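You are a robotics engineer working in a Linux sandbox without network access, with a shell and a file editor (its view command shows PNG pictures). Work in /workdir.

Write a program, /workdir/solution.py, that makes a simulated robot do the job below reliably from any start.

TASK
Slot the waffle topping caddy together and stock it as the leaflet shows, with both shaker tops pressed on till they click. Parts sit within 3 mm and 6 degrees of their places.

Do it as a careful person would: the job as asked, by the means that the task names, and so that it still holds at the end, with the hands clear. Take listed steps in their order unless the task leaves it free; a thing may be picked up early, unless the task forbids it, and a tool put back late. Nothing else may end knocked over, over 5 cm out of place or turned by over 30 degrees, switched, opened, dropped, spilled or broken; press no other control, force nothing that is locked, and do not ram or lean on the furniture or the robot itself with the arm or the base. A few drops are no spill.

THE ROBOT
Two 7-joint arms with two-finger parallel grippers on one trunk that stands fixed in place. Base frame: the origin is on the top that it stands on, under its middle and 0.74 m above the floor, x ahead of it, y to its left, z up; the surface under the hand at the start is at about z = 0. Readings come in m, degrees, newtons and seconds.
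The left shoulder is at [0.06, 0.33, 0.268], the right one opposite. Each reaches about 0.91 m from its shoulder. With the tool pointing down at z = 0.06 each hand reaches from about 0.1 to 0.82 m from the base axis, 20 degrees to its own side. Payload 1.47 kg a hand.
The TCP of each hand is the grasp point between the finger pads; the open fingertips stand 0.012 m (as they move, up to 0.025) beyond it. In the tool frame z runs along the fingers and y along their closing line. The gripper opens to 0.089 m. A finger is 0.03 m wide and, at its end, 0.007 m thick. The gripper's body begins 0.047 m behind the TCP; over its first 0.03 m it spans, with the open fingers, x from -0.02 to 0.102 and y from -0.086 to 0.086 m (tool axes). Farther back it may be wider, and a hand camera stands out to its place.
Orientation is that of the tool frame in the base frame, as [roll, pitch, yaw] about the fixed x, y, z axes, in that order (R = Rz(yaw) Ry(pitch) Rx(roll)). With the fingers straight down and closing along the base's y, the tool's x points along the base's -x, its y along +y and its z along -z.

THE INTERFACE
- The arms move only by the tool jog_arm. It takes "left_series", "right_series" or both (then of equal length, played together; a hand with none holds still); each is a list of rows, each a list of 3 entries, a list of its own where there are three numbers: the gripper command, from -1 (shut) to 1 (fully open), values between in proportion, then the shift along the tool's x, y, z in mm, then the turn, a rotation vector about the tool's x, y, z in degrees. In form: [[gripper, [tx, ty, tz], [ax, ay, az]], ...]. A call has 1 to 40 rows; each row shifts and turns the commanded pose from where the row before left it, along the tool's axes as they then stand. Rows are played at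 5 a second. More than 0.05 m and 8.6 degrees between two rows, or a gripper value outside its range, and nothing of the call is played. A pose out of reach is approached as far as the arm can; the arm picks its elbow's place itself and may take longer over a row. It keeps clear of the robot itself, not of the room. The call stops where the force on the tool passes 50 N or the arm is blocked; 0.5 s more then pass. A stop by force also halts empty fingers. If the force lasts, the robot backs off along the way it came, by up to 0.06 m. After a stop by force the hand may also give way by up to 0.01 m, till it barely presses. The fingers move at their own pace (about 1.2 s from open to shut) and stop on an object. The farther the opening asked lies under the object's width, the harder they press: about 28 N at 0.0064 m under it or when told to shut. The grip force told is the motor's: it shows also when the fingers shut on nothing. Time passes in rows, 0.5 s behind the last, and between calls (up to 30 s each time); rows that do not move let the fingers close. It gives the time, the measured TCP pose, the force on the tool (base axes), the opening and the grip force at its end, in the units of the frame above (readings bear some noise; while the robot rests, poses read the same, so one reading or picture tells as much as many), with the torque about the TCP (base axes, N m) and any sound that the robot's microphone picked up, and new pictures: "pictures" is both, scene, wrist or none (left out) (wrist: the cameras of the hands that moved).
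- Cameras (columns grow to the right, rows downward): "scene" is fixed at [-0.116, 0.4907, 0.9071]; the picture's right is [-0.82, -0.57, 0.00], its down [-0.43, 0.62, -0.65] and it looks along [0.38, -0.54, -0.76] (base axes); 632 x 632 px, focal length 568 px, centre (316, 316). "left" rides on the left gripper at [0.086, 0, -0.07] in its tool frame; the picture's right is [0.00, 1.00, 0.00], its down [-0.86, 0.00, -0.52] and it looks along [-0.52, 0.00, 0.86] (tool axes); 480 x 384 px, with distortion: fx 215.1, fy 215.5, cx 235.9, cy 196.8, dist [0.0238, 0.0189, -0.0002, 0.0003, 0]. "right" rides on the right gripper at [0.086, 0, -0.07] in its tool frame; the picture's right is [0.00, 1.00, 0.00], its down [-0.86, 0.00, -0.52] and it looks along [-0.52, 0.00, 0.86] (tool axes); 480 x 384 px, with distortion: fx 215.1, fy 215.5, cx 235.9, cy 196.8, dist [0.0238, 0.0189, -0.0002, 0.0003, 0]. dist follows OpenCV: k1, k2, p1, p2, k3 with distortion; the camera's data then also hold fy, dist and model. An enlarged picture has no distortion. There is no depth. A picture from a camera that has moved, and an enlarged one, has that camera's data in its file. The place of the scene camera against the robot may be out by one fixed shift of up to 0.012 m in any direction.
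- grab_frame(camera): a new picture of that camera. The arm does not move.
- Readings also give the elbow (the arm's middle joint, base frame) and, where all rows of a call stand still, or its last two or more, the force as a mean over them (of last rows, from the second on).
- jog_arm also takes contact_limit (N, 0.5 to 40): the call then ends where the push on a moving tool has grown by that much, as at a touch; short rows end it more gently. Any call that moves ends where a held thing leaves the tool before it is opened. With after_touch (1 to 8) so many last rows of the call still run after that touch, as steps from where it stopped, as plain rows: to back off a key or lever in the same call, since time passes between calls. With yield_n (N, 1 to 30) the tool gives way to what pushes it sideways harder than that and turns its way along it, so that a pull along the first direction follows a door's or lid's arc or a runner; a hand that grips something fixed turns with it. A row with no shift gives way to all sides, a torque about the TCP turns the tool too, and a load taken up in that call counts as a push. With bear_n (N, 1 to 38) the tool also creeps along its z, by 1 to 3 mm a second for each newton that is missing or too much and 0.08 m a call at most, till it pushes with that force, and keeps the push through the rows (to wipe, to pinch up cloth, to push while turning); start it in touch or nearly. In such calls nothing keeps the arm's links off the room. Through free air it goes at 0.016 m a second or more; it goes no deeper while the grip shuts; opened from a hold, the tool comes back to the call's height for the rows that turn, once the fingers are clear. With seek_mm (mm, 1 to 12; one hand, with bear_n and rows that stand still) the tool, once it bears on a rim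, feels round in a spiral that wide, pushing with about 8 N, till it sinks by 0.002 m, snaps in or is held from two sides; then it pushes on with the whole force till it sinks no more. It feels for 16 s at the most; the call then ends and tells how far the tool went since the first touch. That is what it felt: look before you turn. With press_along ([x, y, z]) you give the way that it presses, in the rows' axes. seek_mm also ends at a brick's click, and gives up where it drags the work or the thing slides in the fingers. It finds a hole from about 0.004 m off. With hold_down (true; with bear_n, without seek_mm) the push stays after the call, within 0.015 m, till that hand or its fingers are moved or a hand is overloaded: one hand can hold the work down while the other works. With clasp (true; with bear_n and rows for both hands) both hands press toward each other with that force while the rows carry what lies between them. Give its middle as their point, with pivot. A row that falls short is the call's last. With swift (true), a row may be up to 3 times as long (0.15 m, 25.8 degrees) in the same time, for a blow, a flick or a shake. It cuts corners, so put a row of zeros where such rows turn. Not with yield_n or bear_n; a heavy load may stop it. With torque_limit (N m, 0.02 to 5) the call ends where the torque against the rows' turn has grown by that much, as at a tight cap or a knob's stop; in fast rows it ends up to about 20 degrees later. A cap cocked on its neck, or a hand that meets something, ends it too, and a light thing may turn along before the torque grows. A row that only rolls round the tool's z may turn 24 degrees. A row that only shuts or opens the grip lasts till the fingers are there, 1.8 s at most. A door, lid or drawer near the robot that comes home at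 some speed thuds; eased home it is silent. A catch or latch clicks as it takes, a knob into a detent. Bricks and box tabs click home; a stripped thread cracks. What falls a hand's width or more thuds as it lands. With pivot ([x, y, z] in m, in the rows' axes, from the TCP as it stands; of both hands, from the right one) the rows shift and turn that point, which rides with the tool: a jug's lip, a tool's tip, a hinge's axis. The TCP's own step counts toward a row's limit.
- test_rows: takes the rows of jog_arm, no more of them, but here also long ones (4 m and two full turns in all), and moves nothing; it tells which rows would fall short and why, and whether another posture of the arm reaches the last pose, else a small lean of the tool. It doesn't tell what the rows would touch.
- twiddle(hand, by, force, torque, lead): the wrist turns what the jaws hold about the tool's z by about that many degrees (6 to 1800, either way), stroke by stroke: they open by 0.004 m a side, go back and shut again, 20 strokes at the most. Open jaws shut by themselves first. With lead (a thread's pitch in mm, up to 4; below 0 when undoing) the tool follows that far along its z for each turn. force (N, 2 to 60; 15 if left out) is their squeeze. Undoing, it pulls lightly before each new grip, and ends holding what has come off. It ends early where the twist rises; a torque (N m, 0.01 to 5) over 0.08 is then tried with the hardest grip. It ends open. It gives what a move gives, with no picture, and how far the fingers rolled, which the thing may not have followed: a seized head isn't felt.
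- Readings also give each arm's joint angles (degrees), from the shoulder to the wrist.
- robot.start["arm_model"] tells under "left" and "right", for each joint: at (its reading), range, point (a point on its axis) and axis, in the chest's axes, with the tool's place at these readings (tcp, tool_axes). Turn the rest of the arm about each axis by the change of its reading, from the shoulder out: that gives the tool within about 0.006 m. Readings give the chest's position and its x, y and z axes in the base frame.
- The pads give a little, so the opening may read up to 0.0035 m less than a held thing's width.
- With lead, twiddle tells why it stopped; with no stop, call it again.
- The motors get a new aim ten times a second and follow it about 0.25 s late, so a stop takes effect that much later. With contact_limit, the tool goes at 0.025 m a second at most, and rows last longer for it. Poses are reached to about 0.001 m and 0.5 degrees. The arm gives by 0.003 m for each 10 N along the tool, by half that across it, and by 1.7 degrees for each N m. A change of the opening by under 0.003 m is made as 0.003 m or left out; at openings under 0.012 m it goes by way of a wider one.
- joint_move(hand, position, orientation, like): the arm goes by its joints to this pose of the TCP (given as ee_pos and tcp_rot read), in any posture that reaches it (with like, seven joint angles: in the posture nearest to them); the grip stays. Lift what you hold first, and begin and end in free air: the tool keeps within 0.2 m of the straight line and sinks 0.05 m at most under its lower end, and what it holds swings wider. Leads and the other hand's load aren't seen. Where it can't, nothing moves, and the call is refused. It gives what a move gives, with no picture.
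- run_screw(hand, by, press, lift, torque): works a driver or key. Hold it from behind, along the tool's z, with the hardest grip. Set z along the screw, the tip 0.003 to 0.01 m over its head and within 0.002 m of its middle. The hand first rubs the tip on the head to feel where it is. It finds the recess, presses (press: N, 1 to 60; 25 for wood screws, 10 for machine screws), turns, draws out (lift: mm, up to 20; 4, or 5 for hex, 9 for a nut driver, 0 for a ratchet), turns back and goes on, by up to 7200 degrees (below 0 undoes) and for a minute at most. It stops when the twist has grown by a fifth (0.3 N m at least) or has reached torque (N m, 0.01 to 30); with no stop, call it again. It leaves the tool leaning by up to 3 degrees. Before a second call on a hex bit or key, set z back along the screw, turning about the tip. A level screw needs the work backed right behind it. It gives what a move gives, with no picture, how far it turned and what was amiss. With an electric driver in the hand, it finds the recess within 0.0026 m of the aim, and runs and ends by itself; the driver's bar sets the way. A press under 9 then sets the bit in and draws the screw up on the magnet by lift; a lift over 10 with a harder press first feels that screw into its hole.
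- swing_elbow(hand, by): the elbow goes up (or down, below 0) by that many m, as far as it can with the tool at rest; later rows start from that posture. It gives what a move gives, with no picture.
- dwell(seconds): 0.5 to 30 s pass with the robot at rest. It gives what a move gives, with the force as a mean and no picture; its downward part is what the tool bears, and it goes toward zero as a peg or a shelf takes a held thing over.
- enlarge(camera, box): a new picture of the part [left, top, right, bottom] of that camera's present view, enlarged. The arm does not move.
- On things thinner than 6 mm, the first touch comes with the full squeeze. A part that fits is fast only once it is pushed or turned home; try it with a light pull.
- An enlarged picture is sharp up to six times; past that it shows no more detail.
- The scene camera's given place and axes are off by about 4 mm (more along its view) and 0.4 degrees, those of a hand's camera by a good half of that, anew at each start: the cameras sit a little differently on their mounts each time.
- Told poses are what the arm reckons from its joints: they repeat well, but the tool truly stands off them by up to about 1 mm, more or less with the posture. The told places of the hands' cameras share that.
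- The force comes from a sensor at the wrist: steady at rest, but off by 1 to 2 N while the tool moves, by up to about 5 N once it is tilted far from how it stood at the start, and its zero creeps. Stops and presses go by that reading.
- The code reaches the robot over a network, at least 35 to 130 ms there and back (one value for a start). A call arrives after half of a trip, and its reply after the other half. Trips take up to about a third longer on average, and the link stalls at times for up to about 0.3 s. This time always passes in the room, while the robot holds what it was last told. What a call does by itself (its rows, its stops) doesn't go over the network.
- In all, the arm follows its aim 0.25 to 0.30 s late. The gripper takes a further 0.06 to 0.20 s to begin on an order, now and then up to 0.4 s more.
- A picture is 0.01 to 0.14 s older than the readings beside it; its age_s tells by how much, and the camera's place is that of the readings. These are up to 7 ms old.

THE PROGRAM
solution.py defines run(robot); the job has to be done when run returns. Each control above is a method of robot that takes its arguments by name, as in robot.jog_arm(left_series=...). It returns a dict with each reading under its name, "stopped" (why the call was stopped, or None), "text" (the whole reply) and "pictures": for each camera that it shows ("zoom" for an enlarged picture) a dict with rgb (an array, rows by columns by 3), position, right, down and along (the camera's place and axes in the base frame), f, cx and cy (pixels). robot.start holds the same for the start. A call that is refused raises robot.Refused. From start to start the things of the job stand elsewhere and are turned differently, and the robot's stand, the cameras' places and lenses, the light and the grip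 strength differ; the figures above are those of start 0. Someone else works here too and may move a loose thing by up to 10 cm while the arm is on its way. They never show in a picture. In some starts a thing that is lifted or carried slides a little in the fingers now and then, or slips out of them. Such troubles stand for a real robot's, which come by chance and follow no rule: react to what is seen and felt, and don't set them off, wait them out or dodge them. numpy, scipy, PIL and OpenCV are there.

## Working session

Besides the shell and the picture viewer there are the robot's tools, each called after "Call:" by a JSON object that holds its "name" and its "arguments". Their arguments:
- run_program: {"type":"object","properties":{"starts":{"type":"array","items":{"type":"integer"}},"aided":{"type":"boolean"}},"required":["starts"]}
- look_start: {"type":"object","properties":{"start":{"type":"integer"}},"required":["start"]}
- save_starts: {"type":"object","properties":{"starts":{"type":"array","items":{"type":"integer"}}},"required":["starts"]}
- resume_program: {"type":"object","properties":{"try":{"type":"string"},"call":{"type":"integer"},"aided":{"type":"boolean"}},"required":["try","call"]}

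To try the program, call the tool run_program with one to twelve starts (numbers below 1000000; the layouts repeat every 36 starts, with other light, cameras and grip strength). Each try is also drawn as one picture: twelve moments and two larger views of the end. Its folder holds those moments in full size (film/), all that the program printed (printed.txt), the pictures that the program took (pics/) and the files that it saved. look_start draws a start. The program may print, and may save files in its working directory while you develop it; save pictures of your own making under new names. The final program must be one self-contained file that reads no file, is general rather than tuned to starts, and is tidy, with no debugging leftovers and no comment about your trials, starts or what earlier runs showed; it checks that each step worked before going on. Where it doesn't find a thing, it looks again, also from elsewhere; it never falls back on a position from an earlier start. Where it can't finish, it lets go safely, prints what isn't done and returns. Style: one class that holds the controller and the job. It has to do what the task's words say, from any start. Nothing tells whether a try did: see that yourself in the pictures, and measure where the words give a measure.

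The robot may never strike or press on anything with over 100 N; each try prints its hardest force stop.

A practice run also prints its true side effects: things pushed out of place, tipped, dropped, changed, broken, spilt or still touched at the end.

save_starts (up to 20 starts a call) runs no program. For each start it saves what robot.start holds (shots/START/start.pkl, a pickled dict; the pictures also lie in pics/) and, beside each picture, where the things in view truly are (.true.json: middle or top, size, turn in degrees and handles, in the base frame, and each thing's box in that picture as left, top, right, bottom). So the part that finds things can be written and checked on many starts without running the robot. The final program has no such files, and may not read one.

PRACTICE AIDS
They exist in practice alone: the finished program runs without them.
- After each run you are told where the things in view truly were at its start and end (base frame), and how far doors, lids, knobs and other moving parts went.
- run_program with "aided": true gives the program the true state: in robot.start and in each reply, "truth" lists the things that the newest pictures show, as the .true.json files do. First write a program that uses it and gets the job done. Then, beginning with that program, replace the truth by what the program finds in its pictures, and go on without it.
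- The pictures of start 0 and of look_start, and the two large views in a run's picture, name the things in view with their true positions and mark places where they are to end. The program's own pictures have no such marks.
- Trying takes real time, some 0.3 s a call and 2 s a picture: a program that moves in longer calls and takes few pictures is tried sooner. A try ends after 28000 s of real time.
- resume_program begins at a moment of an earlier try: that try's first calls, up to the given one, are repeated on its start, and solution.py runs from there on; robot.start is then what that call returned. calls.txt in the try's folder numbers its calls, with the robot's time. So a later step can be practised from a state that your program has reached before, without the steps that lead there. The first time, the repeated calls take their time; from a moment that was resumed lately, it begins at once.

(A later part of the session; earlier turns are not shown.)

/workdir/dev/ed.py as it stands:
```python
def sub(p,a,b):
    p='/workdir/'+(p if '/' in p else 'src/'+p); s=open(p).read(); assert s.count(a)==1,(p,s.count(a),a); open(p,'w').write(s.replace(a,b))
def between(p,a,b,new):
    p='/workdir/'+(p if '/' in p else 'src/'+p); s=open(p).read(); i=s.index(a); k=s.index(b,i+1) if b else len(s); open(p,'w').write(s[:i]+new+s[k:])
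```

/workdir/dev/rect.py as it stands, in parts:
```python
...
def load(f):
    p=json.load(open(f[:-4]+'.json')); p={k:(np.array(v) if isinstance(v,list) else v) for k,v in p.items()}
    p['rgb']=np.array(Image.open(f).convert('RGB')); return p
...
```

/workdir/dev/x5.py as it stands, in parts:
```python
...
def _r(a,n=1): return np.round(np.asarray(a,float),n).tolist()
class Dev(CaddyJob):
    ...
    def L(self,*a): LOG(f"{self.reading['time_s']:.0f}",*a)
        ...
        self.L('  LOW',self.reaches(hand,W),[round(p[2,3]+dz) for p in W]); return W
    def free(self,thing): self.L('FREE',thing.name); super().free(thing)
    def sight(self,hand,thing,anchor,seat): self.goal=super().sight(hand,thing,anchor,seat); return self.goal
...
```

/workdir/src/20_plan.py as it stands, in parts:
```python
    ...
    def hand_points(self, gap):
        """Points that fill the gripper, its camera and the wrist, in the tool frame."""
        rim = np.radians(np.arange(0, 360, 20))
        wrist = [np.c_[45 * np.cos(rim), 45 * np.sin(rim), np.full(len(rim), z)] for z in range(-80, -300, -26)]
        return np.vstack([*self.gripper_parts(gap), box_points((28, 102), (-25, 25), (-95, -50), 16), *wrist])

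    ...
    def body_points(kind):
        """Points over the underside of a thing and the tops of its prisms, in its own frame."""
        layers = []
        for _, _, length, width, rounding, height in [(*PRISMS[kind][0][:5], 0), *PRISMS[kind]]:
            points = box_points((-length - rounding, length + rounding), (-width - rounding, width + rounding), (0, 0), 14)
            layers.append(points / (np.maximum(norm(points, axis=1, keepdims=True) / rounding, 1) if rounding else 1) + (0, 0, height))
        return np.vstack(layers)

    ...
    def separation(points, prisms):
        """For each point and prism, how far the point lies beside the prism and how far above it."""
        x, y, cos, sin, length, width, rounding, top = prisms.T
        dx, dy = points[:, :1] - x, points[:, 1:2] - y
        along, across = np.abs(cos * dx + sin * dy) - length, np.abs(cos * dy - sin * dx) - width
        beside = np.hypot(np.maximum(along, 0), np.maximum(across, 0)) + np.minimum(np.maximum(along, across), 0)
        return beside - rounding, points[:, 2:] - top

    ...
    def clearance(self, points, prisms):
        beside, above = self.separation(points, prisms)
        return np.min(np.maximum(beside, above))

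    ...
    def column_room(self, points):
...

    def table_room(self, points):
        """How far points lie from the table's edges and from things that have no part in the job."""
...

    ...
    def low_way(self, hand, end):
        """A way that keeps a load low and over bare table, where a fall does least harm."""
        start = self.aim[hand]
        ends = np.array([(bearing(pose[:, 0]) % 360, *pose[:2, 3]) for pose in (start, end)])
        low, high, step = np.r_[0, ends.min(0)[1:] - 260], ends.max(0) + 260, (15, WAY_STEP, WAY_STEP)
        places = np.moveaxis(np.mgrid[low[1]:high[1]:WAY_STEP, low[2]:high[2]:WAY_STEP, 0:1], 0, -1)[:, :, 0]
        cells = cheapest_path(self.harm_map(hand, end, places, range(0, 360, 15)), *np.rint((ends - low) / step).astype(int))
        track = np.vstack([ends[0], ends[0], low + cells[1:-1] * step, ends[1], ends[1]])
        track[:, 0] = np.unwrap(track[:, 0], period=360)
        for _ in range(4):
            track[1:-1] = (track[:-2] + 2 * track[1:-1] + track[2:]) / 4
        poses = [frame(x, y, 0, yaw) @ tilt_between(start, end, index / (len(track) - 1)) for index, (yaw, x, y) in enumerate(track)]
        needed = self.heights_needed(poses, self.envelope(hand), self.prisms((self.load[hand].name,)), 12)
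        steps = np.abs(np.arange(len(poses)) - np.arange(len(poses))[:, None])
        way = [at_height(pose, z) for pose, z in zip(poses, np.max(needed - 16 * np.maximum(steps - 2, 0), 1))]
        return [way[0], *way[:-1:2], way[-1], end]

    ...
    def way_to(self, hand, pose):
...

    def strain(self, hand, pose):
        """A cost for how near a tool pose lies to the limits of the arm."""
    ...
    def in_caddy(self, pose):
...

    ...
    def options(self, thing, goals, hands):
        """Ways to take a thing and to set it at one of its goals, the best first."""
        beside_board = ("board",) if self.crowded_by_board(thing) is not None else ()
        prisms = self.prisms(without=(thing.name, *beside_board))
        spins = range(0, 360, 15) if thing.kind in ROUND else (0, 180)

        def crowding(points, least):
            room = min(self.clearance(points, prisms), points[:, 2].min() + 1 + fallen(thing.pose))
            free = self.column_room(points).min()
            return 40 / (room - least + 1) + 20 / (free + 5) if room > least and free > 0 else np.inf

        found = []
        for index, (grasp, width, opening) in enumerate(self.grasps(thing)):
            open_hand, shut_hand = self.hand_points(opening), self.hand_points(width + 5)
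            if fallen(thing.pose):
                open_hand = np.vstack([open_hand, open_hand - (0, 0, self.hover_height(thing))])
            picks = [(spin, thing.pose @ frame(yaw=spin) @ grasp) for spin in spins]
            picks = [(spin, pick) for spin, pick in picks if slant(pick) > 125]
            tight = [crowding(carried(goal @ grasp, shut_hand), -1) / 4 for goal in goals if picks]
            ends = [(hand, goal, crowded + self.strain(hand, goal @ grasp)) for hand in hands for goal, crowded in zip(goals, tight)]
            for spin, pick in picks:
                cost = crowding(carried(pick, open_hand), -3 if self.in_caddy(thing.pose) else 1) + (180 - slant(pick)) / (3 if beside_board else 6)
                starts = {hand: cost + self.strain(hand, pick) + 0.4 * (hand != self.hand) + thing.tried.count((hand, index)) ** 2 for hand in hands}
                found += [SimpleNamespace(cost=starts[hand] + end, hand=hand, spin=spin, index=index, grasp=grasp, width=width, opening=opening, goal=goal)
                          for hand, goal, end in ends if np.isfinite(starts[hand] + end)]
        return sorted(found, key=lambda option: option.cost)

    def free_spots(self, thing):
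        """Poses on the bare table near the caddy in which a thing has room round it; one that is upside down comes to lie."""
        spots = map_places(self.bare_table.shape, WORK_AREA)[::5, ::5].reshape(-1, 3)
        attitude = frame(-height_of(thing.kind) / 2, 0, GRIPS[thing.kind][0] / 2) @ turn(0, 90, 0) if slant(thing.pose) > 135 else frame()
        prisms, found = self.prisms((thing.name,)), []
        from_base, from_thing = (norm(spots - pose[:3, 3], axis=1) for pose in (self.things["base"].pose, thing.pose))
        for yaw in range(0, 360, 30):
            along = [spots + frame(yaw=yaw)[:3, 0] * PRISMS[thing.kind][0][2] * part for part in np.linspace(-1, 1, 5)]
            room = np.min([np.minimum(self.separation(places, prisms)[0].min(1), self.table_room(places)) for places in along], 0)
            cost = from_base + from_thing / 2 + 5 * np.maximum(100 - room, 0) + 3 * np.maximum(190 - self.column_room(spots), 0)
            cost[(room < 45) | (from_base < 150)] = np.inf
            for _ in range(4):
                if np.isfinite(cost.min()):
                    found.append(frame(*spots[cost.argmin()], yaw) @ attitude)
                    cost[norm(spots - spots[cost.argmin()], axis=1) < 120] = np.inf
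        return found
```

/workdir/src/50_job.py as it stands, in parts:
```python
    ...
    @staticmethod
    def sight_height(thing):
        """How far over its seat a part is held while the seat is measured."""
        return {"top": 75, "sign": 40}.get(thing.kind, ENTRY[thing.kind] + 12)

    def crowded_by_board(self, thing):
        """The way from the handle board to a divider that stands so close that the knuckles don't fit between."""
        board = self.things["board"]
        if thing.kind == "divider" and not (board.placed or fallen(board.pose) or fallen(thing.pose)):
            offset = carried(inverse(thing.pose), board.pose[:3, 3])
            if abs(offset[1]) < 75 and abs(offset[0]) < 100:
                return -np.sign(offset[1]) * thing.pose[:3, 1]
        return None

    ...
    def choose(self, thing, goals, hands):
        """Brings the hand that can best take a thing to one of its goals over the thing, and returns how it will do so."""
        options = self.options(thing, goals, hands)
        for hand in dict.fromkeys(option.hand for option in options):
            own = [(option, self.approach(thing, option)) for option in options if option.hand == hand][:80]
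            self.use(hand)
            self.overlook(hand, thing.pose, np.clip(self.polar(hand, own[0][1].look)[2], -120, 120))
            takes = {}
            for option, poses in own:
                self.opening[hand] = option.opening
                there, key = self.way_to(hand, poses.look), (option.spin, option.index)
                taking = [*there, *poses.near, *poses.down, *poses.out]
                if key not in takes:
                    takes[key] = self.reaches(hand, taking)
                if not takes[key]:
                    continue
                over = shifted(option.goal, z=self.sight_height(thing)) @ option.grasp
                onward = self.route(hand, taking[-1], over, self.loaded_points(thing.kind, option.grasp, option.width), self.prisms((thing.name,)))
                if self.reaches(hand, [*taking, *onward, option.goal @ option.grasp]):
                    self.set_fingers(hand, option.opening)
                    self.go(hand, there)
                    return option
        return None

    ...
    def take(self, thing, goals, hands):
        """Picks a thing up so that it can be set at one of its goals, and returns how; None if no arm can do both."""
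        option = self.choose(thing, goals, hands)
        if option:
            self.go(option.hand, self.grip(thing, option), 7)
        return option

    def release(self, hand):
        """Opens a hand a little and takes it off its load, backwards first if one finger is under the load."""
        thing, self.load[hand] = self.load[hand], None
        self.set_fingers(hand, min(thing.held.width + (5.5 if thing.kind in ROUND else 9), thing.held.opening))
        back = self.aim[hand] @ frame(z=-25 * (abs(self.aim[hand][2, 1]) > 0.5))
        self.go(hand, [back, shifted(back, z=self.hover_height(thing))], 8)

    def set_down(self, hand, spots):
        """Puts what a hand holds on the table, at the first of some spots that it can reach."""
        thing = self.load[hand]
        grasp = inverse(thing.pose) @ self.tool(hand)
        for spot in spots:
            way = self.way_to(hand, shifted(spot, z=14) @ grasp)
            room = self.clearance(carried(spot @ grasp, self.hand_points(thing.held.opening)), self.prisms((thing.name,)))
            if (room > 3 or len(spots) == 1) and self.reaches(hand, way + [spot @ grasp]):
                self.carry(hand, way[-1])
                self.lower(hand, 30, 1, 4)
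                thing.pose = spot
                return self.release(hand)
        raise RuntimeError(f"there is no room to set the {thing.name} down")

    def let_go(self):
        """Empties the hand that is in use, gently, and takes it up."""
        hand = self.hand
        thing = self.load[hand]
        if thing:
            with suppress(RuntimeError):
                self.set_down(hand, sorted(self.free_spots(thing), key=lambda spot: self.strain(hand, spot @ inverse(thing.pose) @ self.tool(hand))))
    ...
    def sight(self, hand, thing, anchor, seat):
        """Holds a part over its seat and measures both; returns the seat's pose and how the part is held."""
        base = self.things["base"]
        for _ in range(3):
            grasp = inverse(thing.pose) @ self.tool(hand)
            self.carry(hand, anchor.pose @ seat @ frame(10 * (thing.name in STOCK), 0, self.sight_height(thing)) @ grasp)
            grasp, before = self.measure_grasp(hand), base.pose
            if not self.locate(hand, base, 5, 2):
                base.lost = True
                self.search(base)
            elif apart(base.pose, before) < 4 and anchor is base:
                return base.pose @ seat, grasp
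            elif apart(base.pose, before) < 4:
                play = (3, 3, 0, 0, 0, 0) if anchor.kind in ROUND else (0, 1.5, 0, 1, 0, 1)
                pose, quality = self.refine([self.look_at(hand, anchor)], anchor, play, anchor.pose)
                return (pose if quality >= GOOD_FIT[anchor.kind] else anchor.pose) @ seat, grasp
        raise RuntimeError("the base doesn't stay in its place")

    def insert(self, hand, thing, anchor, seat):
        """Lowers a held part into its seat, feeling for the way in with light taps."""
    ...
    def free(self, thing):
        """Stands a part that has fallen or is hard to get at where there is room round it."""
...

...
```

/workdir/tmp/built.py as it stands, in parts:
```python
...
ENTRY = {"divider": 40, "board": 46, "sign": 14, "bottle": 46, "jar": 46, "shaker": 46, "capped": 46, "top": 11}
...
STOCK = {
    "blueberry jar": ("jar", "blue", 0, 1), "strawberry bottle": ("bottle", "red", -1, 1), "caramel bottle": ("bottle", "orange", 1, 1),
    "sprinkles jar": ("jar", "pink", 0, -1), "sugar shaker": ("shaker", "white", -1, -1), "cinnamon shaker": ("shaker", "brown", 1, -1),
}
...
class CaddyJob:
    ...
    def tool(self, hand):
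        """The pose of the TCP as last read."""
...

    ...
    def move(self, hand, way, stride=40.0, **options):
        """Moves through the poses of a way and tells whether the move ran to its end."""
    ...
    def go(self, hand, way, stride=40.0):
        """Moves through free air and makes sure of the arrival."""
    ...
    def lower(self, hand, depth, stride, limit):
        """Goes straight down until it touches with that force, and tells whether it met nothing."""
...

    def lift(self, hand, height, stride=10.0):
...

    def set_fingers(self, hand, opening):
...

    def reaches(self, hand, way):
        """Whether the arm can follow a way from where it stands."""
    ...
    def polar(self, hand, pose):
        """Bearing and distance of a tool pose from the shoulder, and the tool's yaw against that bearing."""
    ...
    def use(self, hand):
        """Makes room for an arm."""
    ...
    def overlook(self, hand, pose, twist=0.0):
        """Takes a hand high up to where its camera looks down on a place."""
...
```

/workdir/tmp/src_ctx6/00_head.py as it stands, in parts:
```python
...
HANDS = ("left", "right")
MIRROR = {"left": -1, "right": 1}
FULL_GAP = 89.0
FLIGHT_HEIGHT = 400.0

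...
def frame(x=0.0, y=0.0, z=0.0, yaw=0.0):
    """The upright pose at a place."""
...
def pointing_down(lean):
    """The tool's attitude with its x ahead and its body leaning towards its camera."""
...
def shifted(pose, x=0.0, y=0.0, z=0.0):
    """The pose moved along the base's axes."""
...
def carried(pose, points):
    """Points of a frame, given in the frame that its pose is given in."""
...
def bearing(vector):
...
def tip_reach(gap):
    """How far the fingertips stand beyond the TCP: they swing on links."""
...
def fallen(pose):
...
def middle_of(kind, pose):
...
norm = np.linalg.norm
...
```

View /workdir/tmp/a.png

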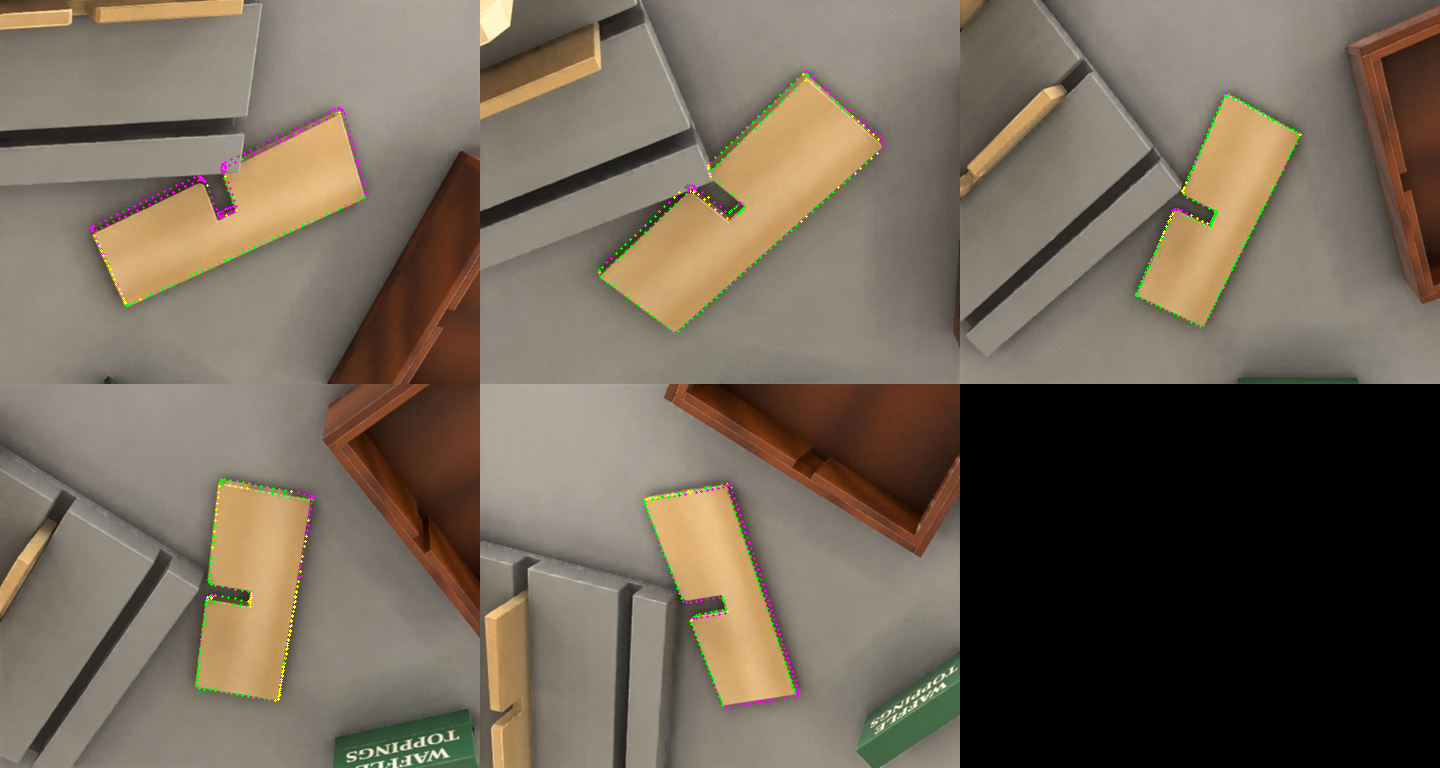

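```bash
cd /workdir && python - <<'E'
import sys; sys.path.insert(0,'dev')
from ed import *
sub('50_job.py','''        if option:
            self.set_down(option.hand, [option.goal])
''','''        if option:
            self.set_down(option.hand, [option.goal])
        elif fallen(thing.pose) and not self.in_caddy(frame(*middle_of(thing.kind, thing.pose))):
            self.drag(thing)

    def drag(self, thing):
        """Draws a fallen part away from what hems it in, with the fingertips pressed on its back."""
        prisms, body = self.prisms((thing.name,)), carried(thing.pose, self.body_points(thing.kind))

        def room(points):
            return min(self.separation(points, prisms)[0].min(), self.table_room(points).min() - 30, self.column_room(points).min() - 50)

        shifts = [frame(yaw=yaw)[:3, 0] * length for yaw in range(0, 360, 15) for length in (30, 60)]
        shift = max(shifts, key=lambda shift: 3 * room(body + 5 * shift / norm(shift)) + room(body + shift / 2) + room(body + shift))
        over = frame(*middle_of(thing.kind, thing.pose)[:2], body[:, 2].max() + 8, bearing(thing.pose[:, 2]))
        poses = [over @ frame(yaw=yaw) @ pointing_down(0) @ frame(z=-tip_reach(DRAG_GAP)) for yaw in (0, 180)]
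        poses = [pose for pose in poses if self.clearance(np.vstack([carried(pose, self.hand_points(DRAG_GAP)) + shift * part - (0, 0, 11)
                                                                     for part in (0, 0.5, 1)]), prisms) > 1]
        for hand, pose in sorted(product(HANDS, poses), key=lambda choice: self.strain(*choice))[:2]:
            self.use(hand)
            self.overlook(hand, thing.pose, np.clip(self.polar(hand, pose)[2], -120, 120))
            self.set_fingers(hand, DRAG_GAP)
            way = self.way_to(hand, pose)
            if self.reaches(hand, way + [shifted(pose, *shift - (0, 0, 11))]):
                self.go(hand, way)
                thing.pose, thing.lost = shifted(thing.pose, *shift), True
                self.lower(hand, over[2, 3], 2, 3)
                self.move(hand, [shifted(self.aim[hand], *shift)], 3, bear_n=5)
                self.aim[hand] = self.tool(hand)
                return self.lift(hand, 40, 5)
''')
sub('00_head.py','FULL_GAP = 89.0\n','FULL_GAP, DRAG_GAP = 89.0, 22.0\n')
sub('20_plan.py','''            for _ in range(4):
                if np.isfinite(cost.min()):''','''            for _ in range(8):
                if np.isfinite(cost.min()):''')
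sub('20_plan.py','cost[norm(spots - spots[cost.argmin()], axis=1) < 120] = np.inf','cost[norm(spots - spots[cost.argmin()], axis=1) < 100] = np.inf')
E
awk '$1>=740 && $1<=1010' runs/026_start74/log.txt | grep -v "^PRINT" | cut -c1-170 | head -50
```

```text
745   lower 8.5 3 free foot 50.7
748   lower 37.7 8 free foot 12.7
751   lower 7.8 5 STOP after 3.5 foot 8.1
751   MISS sprinkles jar [-0.8, 0.6, 0.1] [0.2, 0.4, -0.1]
755  #126 r see base q0.86 d [-0.1, -0.1, 0.0] [0.0, 0.0, 0.0] err [0.0, 0.1, -0.0] 0.1
755  #127 r see sprinkles jar q0.39 d [-0.6, 0.1, 0.0] [0.0, 0.0, -0.0] err [-0.4, -0.3, 0.5]
755 DONE sprinkles jar
766 CHOOSE sugar shaker ('right', 7.0, 315, 'grasp', 0, [242.0, 272.0]) [85.0, -65.0]
766  #128 r see sugar shaker q0.62 d [1.1, 2.0, 0.0] [0.0, 0.0, 0.0] err [0.0, 0.1, -0.0]
768  #129 r see sugar shaker q0.63 d [0.0, -0.1, 0.0] [0.0, 0.0, 0.0] err [0.1, 0.2, -0.0]
775  #130 r held sugar shaker q0.72 d [-1.3, 0.0, -1.3] [0.0, -0.1, 0.0] err [-1.9, -0.3, 1.3]
776   LOW False [12, 12, 12, 12, 12, 12, 12, 12, 12, 12, 12, 12, 12, 12, 12, 12, 12, 12, 12, 12, 12, 12, 12, 43, 75, 107, 107, 138, 154, 154, 154, 154, 66]
789 TROUBLE RuntimeError: the right arm fell short
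789   LOW True [154, 154, 154, 154, 154, 122, 107, 91, 59, 27, 12, 12, 12, 12, 12, 12, 12, 12, 12, 12, 12, 12, 12, 12, 12, 14]
804   lower 30 4 STOP after 13.5 foot 0.3
816 CHOOSE sugar shaker ('right', 6.6, 330, 'grasp', 0, [242.0, 272.0]) [250.0, 0.0]
816  #131 r see sugar shaker q0.61 d [-0.4, 1.1, 0.0] [0.0, 0.0, -0.0] err [-0.5, 0.6, -0.0]
818  #132 r see sugar shaker q0.61 d [0.0, 0.1, 0.0] [0.0, 0.0, 0.0] err [-0.6, 0.6, -0.0]
825  #133 r held sugar shaker q0.65 d [-1.2, -0.2, -1.3] [0.0, -0.1, -0.0] err [-1.3, -0.2, 1.3]
826   LOW False [12, 12, 12, 12, 12, 12, 12, 12, 12, 12, 12, 12, 12, 12, 12, 12, 12, 43, 75, 107, 107, 122, 154, 154, 154, 154, 66]
835 TROUBLE RuntimeError: the right arm fell short
835   LOW True [154, 154, 154, 154, 154, 122, 107, 92, 60, 28, 12, 12, 12, 12, 12, 12, 12, 12, 12, 12, 12, 12, 12, 12, 12, 14]
849   lower 30 4 STOP after 13.8 foot 0.1
861 CHOOSE sugar shaker ('right', 9.6, 330, 'grasp', 0, [242.0, 272.0]) [250.0, 0.0]
861  #134 r see sugar shaker q0.61 d [0.5, -0.2, 0.0] [0.0, 0.0, -0.0] err [-0.9, 0.3, 0.0]
864  #135 r see sugar shaker q0.60 d [-0.1, 0.0, 0.0] [0.0, 0.0, 0.0] err [-0.9, 0.3, 0.0]
870  #136 r held sugar shaker q0.64 d [-1.1, 0.2, -1.2] [-0.0, -0.2, 0.0] err [-1.5, -0.2, 1.2]
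872   LOW False [12, 12, 12, 12, 12, 12, 12, 12, 12, 12, 12, 12, 12, 12, 12, 12, 12, 43, 75, 107, 107, 122, 154, 154, 154, 154, 66]
880 TROUBLE RuntimeError: the right arm fell short
880   LOW True [154, 154, 154, 154, 154, 122, 107, 92, 60, 28, 12, 12, 12, 12, 12, 12, 12, 12, 12, 12, 12, 12, 12, 12, 12, 14]
895   lower 30 4 STOP after 14.1 foot 0.1
908 CHOOSE sugar shaker ('right', 14.6, 330, 'grasp', 0, [242.0, 272.0]) [250.0, 0.0]
908  #137 r see sugar shaker q0.63 d [1.0, -0.9, 0.0] [0.0, 0.0, -0.0] err [-0.9, 0.2, 0.0]
910  #138 r see sugar shaker q0.62 d [-0.1, -0.1, 0.0] [0.0, 0.0, 0.0] err [-0.9, 0.3, 0.0]
916  #139 r held sugar shaker q0.65 d [-1.1, -0.1, -1.2] [0.0, 0.1, 0.0] err [-2.0, 0.4, 1.2]
918   LOW False [12, 12, 12, 12, 12, 12, 12, 12, 12, 12, 12, 12, 12, 12, 12, 12, 12, 43, 75, 107, 107, 138, 154, 154, 154, 154, 66]
926 TROUBLE RuntimeError: the right arm fell short
926   LOW True [154, 154, 154, 154, 138, 107, 107, 75, 43, 12, 12, 12, 12, 12, 12, 12, 12, 12, 12, 12, 12, 12, 12, 12, 14]
940   lower 30 4 STOP after 9.9 foot 4.0
960 CHOOSE sugar shaker ('left', 15.3, 240, 'grasp', 0, [242.0, 272.0]) [250.0, 0.0]
960  #140 l see sugar shaker q0.14 d [-11.9, 6.7, 0.0] [0.0, 0.0, -0.0] err [-20.9, -43.7, -0.0]
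960 TROUBLE RuntimeError: the sugar shaker has moved
962 SEARCH sugar shaker
986 EXAMINE sugar shaker [146, 147, 148, 149, 150] 5 0.33 slant 0 [211.0, -47.0, 44.0] err [0.1, -0.3, -0.7]
997 CHOOSE sugar shaker ('left', 14.9, 255, 'grasp', 0, [242.0, 272.0]) [211.0, -47.0]
997  #151 l see sugar shaker q0.58 d [0.5, 1.0, 0.0] [0.0, -0.0, -0.0] err [-0.9, -0.5, -0.0]
999  #152 l see sugar shaker q0.58 d [0.1, 0.0, 0.0] [0.0, -0.0, -0.0] err [-0.9, -0.6, -0.0]
1007  #153 l held sugar shaker q0.68 d [-0.9, 0.2, -1.4] [-0.0, 0.1, -0.0] err [-2.3, -0.8, 1.4]
1008   LOW True [12, 12, 12, 12, 12, 12, 12, 12, 12, 12, 12, 12, 12, 12, 12, 43, 75, 107, 107, 107, 107, 107, 92, 66]
```

```bash
cd /workdir && cat > /tmp/q.py <<'E'
import pickle,numpy as np
st,C=pickle.load(open('/workdir/runs/026_start74/rec.pkl','rb'))
on=False
for i,c in enumerate(C):
    t=c[2].get('time_s') if isinstance(c[2],dict) else None
    if t: on=811<t<836
    if on and c[0]!='enlarge':
        r=c[2]
        if c[0]=='test_rows': print(i,c[0],len(c[1]['right_series']),r['text'][:330].replace('\n',' | '))
        elif t>826: print(i,c[0],t,len(c[1].get('right_series',[])),r['right_ee_pos'],r['right_tcp_rot'],r['right_joint angles'],r['stopped'],[l for l in r['text'].split('\n') if 'short' in l or 'reach' in l])
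E
python /tmp/q.py
```

```text
516 test_rows 6 every row is in reach
517 test_rows 14 every row is in reach
528 jog_arm 826.5 3 [0.2483, 0.0001, 0.0913] [180.0, 0.1, 30.1] [55.5, -3.4, 4.8, 146.0, 0.6, 37.4, 29.6] None []
529 test_rows 27 right hand would fall short: row 27 (row 27: the arm would meet the other arm; short by 0.061 m and 0.0 degrees; another posture of the arm reaches the last pose)
530 test_rows 27 right hand would fall short: row 27 (row 27: the arm would meet the other arm; short by 0.061 m and 0.0 degrees; another posture of the arm reaches the last pose)
531 jog_arm 833.1 33 [0.2421, 0.2723, 0.2395] [-179.9, -0.3, 175.1] [64.3, 33.3, 13.1, 69.8, -7.0, 77.8, -98.2] None ['right hand out of reach, approached as far as the arm can: row 29 (row 29: the arm would meet the other arm; short by 0.009 m and 0.0 degrees)']
532 jog_arm 834.1 4 [0.2376, 0.2721, 0.1967] [-179.8, 0.2, 175.1] [64.2, 33.7, 13.3, 76.4, -7.9, 71.0, -97.1] None ['right hand out of reach, approached as far as the arm can: row 2 (row 2: the arm would meet the other arm; short by 0.021 m and 0.0 degrees)']
533 jog_arm 834.9 3 [0.238, 0.2726, 0.1972] [-179.9, 0.2, 175.1] [64.3, 33.7, 13.3, 76.3, -7.9, 71.0, -97.1] None ['right hand out of reach, approached as far as the arm can: row 1 (row 1: the arm would meet the other arm; short by 0.026 m and 0.0 degrees)']
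534 test_rows 8 every row is in reach
535 test_rows 26 every row is in reach
536 test_rows 26 every row is in reach
```

```bash
cd /workdir && python - <<'E'
import sys; sys.path.insert(0,'dev')
from ed import *
between('50_job.py','    def sight_height(thing):','    def crowded_by_board','''    def sight_pose(thing, goal):
        """Where a part is held while its seat is measured."""
        return shifted(goal @ frame(10 * (thing.name in STOCK)), z={"top": 75, "sign": 40}.get(thing.kind, ENTRY[thing.kind] + 12))

''')
sub('50_job.py','over = shifted(option.goal, z=self.sight_height(thing)) @ option.grasp','over = self.sight_pose(thing, option.goal) @ option.grasp')
sub('50_job.py','anchor.pose @ seat @ frame(10 * (thing.name in STOCK), 0, self.sight_height(thing)) @ grasp','self.sight_pose(thing, anchor.pose @ seat) @ grasp')
sub('20_plan.py','thing.tried.count((hand, index)) ** 2','thing.tried.count((hand, index)) ** 3')
sub('dev/x5.py',"    def free(self,thing):","    def drag(self,thing):\n        p=thing.pose; super().drag(thing); self.L('FREE-DRAG',thing.name,_r((thing.pose-p)[:2,3],0))\n    def free(self,thing):")
E
grep -n sight_height src/*.py; python dev/build.py x_rec.py x_aid.py x5.py x8.py
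```

```text
1817 lines
```

Call:
{"name": "run_program", "arguments": {"starts": [76,72,73,75,77,78], "aided": true}}

```text
start 76: the program ran to its end; ended at 1571 s after 1073 calls; force stops 0; side effects: none; picture: runs/030_start76/film.png
truly, at the start (base frame, m): cross divider middle [0.34, 0.315, 0.028], turned -74.0 degrees; cross divider middle [0.393, 0.33, 0.028], turned -74.0 degrees; handle board middle [0.446, 0.346, 0.072], turned -74.0 degrees; toppings sign middle [0.192, 0.214, 0.022], turned -112.0 degrees; sugar shaker middle [0.379, -0.165, 0.043], turned 22.0 degrees; cinnamon shaker middle [0.182, -0.182, 0.043], turned 112.0 degrees; strawberry sauce bottle middle [0.377, -0.248, 0.065], turned 157.0 degrees; caramel sauce bottle middle [0.368, -0.35, 0.065], turned 50.0 degrees; sprinkles jar middle [0.28, -0.268, 0.044], turned -106.0 degrees; blueberry jar middle [0.496, 0.072, 0.044], turned -18.0 degrees; shaker top middle [0.261, -0.168, 0.009], turned 105.0 degrees; shaker top middle [0.103, -0.157, 0.009], turned -91.0 degrees; divider rest middle [0.393, 0.33, 0.011], turned -74.0 degrees; leaflet middle [0.628, -0.264, 0.133], turned -91.0 degrees; caddy base middle [0.301, 0.024, 0.024], turned -91.0 degrees; scrap tray middle [0.425, 0.586, 0.015], turned -91.0 degrees
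truly, at the end (base frame, m): cross divider middle [0.285, 0.059, 0.031], turned 0.0 degrees; cross divider middle [0.284, -0.006, 0.031], turned -1.0 degrees; handle board middle [0.284, 0.026, 0.075], turned -90.0 degrees; toppings sign middle [0.18, 0.213, 0.022], turned -101.0 degrees; sugar shaker middle [0.254, 0.092, 0.051], turned -113.0 degrees; cinnamon shaker middle [0.251, -0.038, 0.051], turned 6.0 degrees; strawberry sauce bottle middle [0.317, 0.092, 0.073], turned 99.0 degrees; caramel sauce bottle middle [0.314, -0.039, 0.073], turned 55.0 degrees; sprinkles jar middle [0.253, 0.027, 0.052], turned 138.0 degrees; blueberry jar middle [0.317, 0.026, 0.052], turned -48.0 degrees; shaker top middle [0.372, -0.385, 0.009], turned 49.0 degrees; shaker top middle [0.103, -0.157, 0.009], turned -91.0 degrees
Stopped, as all attempts with the first shaker top failed. Not done: first shaker top, second shaker top, sign.

start 72: the program ran to its end; ended at 2223 s after 1442 calls; force stops 0; side effects: none; picture: runs/030_start72/film.png
truly, at the start (base frame, m): cross divider middle [0.408, 0.213, 0.028], turned -67.0 degrees; cross divider middle [0.459, 0.235, 0.028], turned -67.0 degrees; handle board middle [0.509, 0.256, 0.072], turned -67.0 degrees; toppings sign middle [0.221, 0.202, 0.022], turned 80.0 degrees; sugar shaker middle [0.411, -0.317, 0.043], turned -29.0 degrees; cinnamon shaker middle [0.344, -0.169, 0.043], turned 159.0 degrees; strawberry sauce bottle middle [0.142, -0.195, 0.065], turned 1.0 degrees; caramel sauce bottle middle [0.3, -0.275, 0.065], turned -114.0 degrees; sprinkles jar middle [0.201, -0.283, 0.044], turned -165.0 degrees; blueberry jar middle [0.161, -0.016, 0.044], turned -93.0 degrees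; shaker top middle [0.409, 0.058, 0.009], turned -13.0 degrees; shaker top middle [0.432, -0.14, 0.009], turned 33.0 degrees; divider rest middle [0.459, 0.235, 0.011], turned -67.0 degrees; caddy base middle [0.289, 0.014, 0.024], turned -93.0 degrees; leaflet middle [0.6, -0.309, 0.133], turned -94.0 degrees; scrap tray middle [0.433, 0.571, 0.015], turned -93.0 degrees
truly, at the end (base frame, m): cross divider middle [0.286, 0.046, 0.031], turned -2.0 degrees; cross divider middle [0.284, -0.02, 0.031], turned -2.0 degrees; handle board middle [0.286, 0.013, 0.075], turned -92.0 degrees; toppings sign middle [0.273, 0.012, 0.116], turned 88.0 degrees; sugar shaker middle [0.257, 0.079, 0.051], turned 104.0 degrees; cinnamon shaker middle [0.251, -0.051, 0.051], turned -94.0 degrees; strawberry sauce bottle middle [0.319, 0.077, 0.073], turned -31.0 degrees; caramel sauce bottle middle [0.313, -0.052, 0.073], turned -146.0 degrees; sprinkles jar middle [0.253, 0.014, 0.052], turned -16.0 degrees; blueberry jar middle [0.317, 0.011, 0.052], turned -50.0 degrees; shaker top middle [0.251, -0.051, 0.092], turned -135.0 degrees; shaker top middle [0.257, 0.079, 0.092], turned -104.0 degrees
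Stopped, as all attempts with the sign failed. Not done: sign.

start 73: the program ran to its end; ended at 1143 s after 800 calls; force stops 0; side effects: none; picture: runs/030_start73/film.png
truly, at the start (base frame, m): cross divider middle [0.146, -0.027, 0.028], turned -87.0 degrees; cross divider middle [0.201, -0.024, 0.028], turned -87.0 degrees; handle board middle [0.256, -0.021, 0.072], turned -87.0 degrees; toppings sign middle [0.447, -0.266, 0.022], turned 27.0 degrees; sugar shaker middle [0.53, -0.72, 0.043], turned -23.0 degrees; cinnamon shaker middle [0.39, -0.465, 0.043], turned -96.0 degrees; strawberry sauce bottle middle [0.286, -0.694, 0.065], turned -106.0 degrees; caramel sauce bottle middle [0.415, -0.54, 0.065], turned 41.0 degrees; sprinkles jar middle [0.318, -0.787, 0.044], turned 149.0 degrees; blueberry jar middle [0.492, -0.611, 0.044], turned -77.0 degrees; shaker top middle [0.081, -0.539, 0.009], turned -113.0 degrees; shaker top middle [0.065, -0.426, 0.009], turned 146.0 degrees; divider rest middle [0.201, -0.024, 0.011], turned -87.0 degrees; caddy base middle [0.316, -0.316, 0.024], turned -84.0 degrees; scrap tray middle [0.367, 0.258, 0.015], turned -84.0 degrees
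truly, at the end (base frame, m): cross divider middle [0.314, -0.283, 0.031], turned -174.0 degrees; cross divider middle [0.32, -0.349, 0.031], turned -174.0 degrees; handle board middle [0.317, -0.316, 0.075], turned 96.0 degrees; toppings sign middle [0.447, -0.266, 0.022], turned 27.0 degrees; sugar shaker middle [0.279, -0.254, 0.051], turned -32.0 degrees; cinnamon shaker middle [0.292, -0.384, 0.051], turned 165.0 degrees; strawberry sauce bottle middle [0.341, -0.248, 0.073], turned -40.0 degrees; caramel sauce bottle middle [0.355, -0.378, 0.073], turned 123.0 degrees; sprinkles jar middle [0.285, -0.32, 0.052], turned 39.0 degrees; blueberry jar middle [0.348, -0.313, 0.052], turned -27.0 degrees; shaker top middle [0.081, -0.539, 0.009], turned -113.0 degrees; shaker top middle [0.344, -0.526, 0.009], turned -21.0 degrees
Stopped, as all attempts with the first shaker top failed. Not done: first shaker top, second shaker top, sign.

start 75: the program ran to its end; ended at 1324 s after 887 calls; force stops 0; side effects: none; picture: runs/030_start75/film.png
truly, at the start (base frame, m): cross divider middle [0.215, 0.431, 0.028], turned -108.0 degrees; cross divider middle [0.267, 0.414, 0.028], turned -108.0 degrees; handle board middle [0.32, 0.397, 0.072], turned -108.0 degrees; toppings sign middle [0.148, 0.12, 0.022], turned -90.0 degrees; sugar shaker middle [0.421, 0.076, 0.043], turned 172.0 degrees; cinnamon shaker middle [0.201, -0.152, 0.043], turned 118.0 degrees; strawberry sauce bottle middle [0.392, -0.106, 0.065], turned -84.0 degrees; caramel sauce bottle middle [0.434, -0.353, 0.065], turned -47.0 degrees; sprinkles jar middle [0.428, -0.193, 0.044], turned 29.0 degrees; blueberry jar middle [0.411, 0.182, 0.044], turned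 155.0 degrees; shaker top middle [0.056, -0.09, 0.009], turned 167.0 degrees; shaker top middle [0.322, -0.244, 0.009], turned -91.0 degrees; caddy base middle [0.273, 0.101, 0.024], turned -92.0 degrees; divider rest middle [0.267, 0.414, 0.011], turned -108.0 degrees; scrap tray middle [0.398, 0.663, 0.015], turned -92.0 degrees; leaflet middle [0.599, -0.188, 0.133], turned -92.0 degrees
truly, at the end (base frame, m): cross divider middle [0.275, 0.134, 0.031], turned 178.0 degrees; cross divider middle [0.273, 0.068, 0.031], turned 178.0 degrees; handle board middle [0.274, 0.102, 0.075], turned 88.0 degrees; toppings sign middle [0.148, 0.12, 0.022], turned -90.0 degrees; sugar shaker middle [0.245, 0.167, 0.051], turned -25.0 degrees; cinnamon shaker middle [0.241, 0.037, 0.051], turned 7.0 degrees; sprinkles jar middle [0.241, 0.101, 0.052], turned 57.0 degrees; blueberry jar middle [0.305, 0.1, 0.052], turned -176.0 degrees; shaker top middle [0.473, 0.095, 0.009], turned 174.0 degrees; shaker top middle [0.245, 0.167, 0.092], turned 42.0 degrees
Stopped, as all attempts with the second shaker top failed. Not done: second shaker top, sign.

start 77: the program ran to its end; ended at 1009 s after 608 calls; force stops 0; side effects: none; picture: runs/030_start77/film.png
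truly, at the start (base frame, m): cross divider middle [0.434, 0.118, 0.028], turned -46.0 degrees; cross divider middle [0.473, 0.156, 0.028], turned -46.0 degrees; handle board middle [0.512, 0.195, 0.072], turned -46.0 degrees; toppings sign middle [0.112, -0.071, 0.022], turned -46.0 degrees; sugar shaker middle [0.093, -0.193, 0.043], turned -101.0 degrees; strawberry sauce bottle middle [0.498, -0.467, 0.065], turned 25.0 degrees; caramel sauce bottle middle [0.448, -0.065, 0.065], turned 5.0 degrees; sprinkles jar middle [0.269, -0.404, 0.044], turned 77.0 degrees; blueberry jar middle [0.498, -0.227, 0.044], turned -84.0 degrees; shaker top middle [0.41, -0.248, 0.009], turned -46.0 degrees; shaker top middle [0.322, -0.3, 0.009], turned 91.0 degrees; caddy base middle [0.31, -0.103, 0.024], turned -85.0 degrees; leaflet middle [0.668, -0.351, 0.133], turned -85.0 degrees; divider rest middle [0.473, 0.156, 0.011], turned -46.0 degrees
truly, at the end (base frame, m): cross divider middle [0.358, -0.102, 0.031], turned -165.0 degrees; cross divider middle [0.375, -0.165, 0.031], turned 15.0 degrees; handle board middle [0.251, -0.164, 0.03], turned -75.0 degrees; toppings sign middle [0.1, -0.073, 0.022], turned -62.0 degrees; sugar shaker middle [0.093, -0.193, 0.043], turned -101.0 degrees; cinnamon shaker middle [0.19, -0.487, 0.043], turned -89.0 degrees; strawberry sauce bottle middle [0.498, -0.467, 0.065], turned 25.0 degrees; caramel sauce bottle middle [0.448, -0.065, 0.065], turned 5.0 degrees; sprinkles jar middle [0.269, -0.404, 0.044], turned 77.0 degrees; blueberry jar middle [0.498, -0.227, 0.044], turned -84.0 degrees; shaker top middle [0.413, -0.252, 0.009], turned -50.0 degrees; shaker top middle [0.322, -0.3, 0.009], turned 91.0 degrees
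Stopped, as all attempts with the board failed. Not done: board, blueberry jar, strawberry bottle, caramel bottle, sprinkles jar, sugar shaker, cinnamon shaker, first shaker top, second shaker top, sign.

start 78: the program ran to its end; ended at 1074 s after 695 calls; force stops 0; side effects: none; picture: runs/030_start78/film.png
truly, at the start (base frame, m): cross divider middle [0.167, -0.053, 0.028], turned -98.0 degrees; handle board middle [0.276, -0.068, 0.072], turned -98.0 degrees; toppings sign middle [0.576, -0.231, 0.022], turned 96.0 degrees; sugar shaker middle [0.532, -0.738, 0.043], turned -173.0 degrees; cinnamon shaker middle [0.386, -0.506, 0.043], turned 7.0 degrees; strawberry sauce bottle middle [0.464, -0.283, 0.065], turned 64.0 degrees; caramel sauce bottle middle [0.4, -0.711, 0.065], turned -5.0 degrees; sprinkles jar middle [0.485, -0.566, 0.044], turned 161.0 degrees; blueberry jar middle [0.082, -0.512, 0.044], turned 101.0 degrees; shaker top middle [0.145, -0.254, 0.009], turned 33.0 degrees; shaker top middle [0.192, -0.325, 0.009], turned -2.0 degrees; divider rest middle [0.222, -0.06, 0.011], turned -98.0 degrees; caddy base middle [0.318, -0.342, 0.024], turned -85.0 degrees; scrap tray middle [0.377, 0.23, 0.015], turned -85.0 degrees
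truly, at the end (base frame, m): cross divider middle [0.316, -0.31, 0.031], turned -175.0 degrees; cross divider middle [0.321, -0.375, 0.031], turned -175.0 degrees; handle board middle [0.318, -0.343, 0.075], turned 95.0 degrees; toppings sign middle [0.319, -0.343, 0.15], turned 95.0 degrees; sugar shaker middle [0.281, -0.28, 0.051], turned 148.0 degrees; cinnamon shaker middle [0.294, -0.41, 0.051], turned -93.0 degrees; strawberry sauce bottle middle [0.344, -0.275, 0.073], turned 69.0 degrees; caramel sauce bottle middle [0.355, -0.404, 0.073], turned 60.0 degrees; sprinkles jar middle [0.287, -0.345, 0.052], turned 2.0 degrees; blueberry jar middle [0.35, -0.34, 0.052], turned -163.0 degrees; shaker top middle [0.281, -0.28, 0.092], turned 53.0 degrees; shaker top middle [0.294, -0.41, 0.092], turned -147.0 degrees
```

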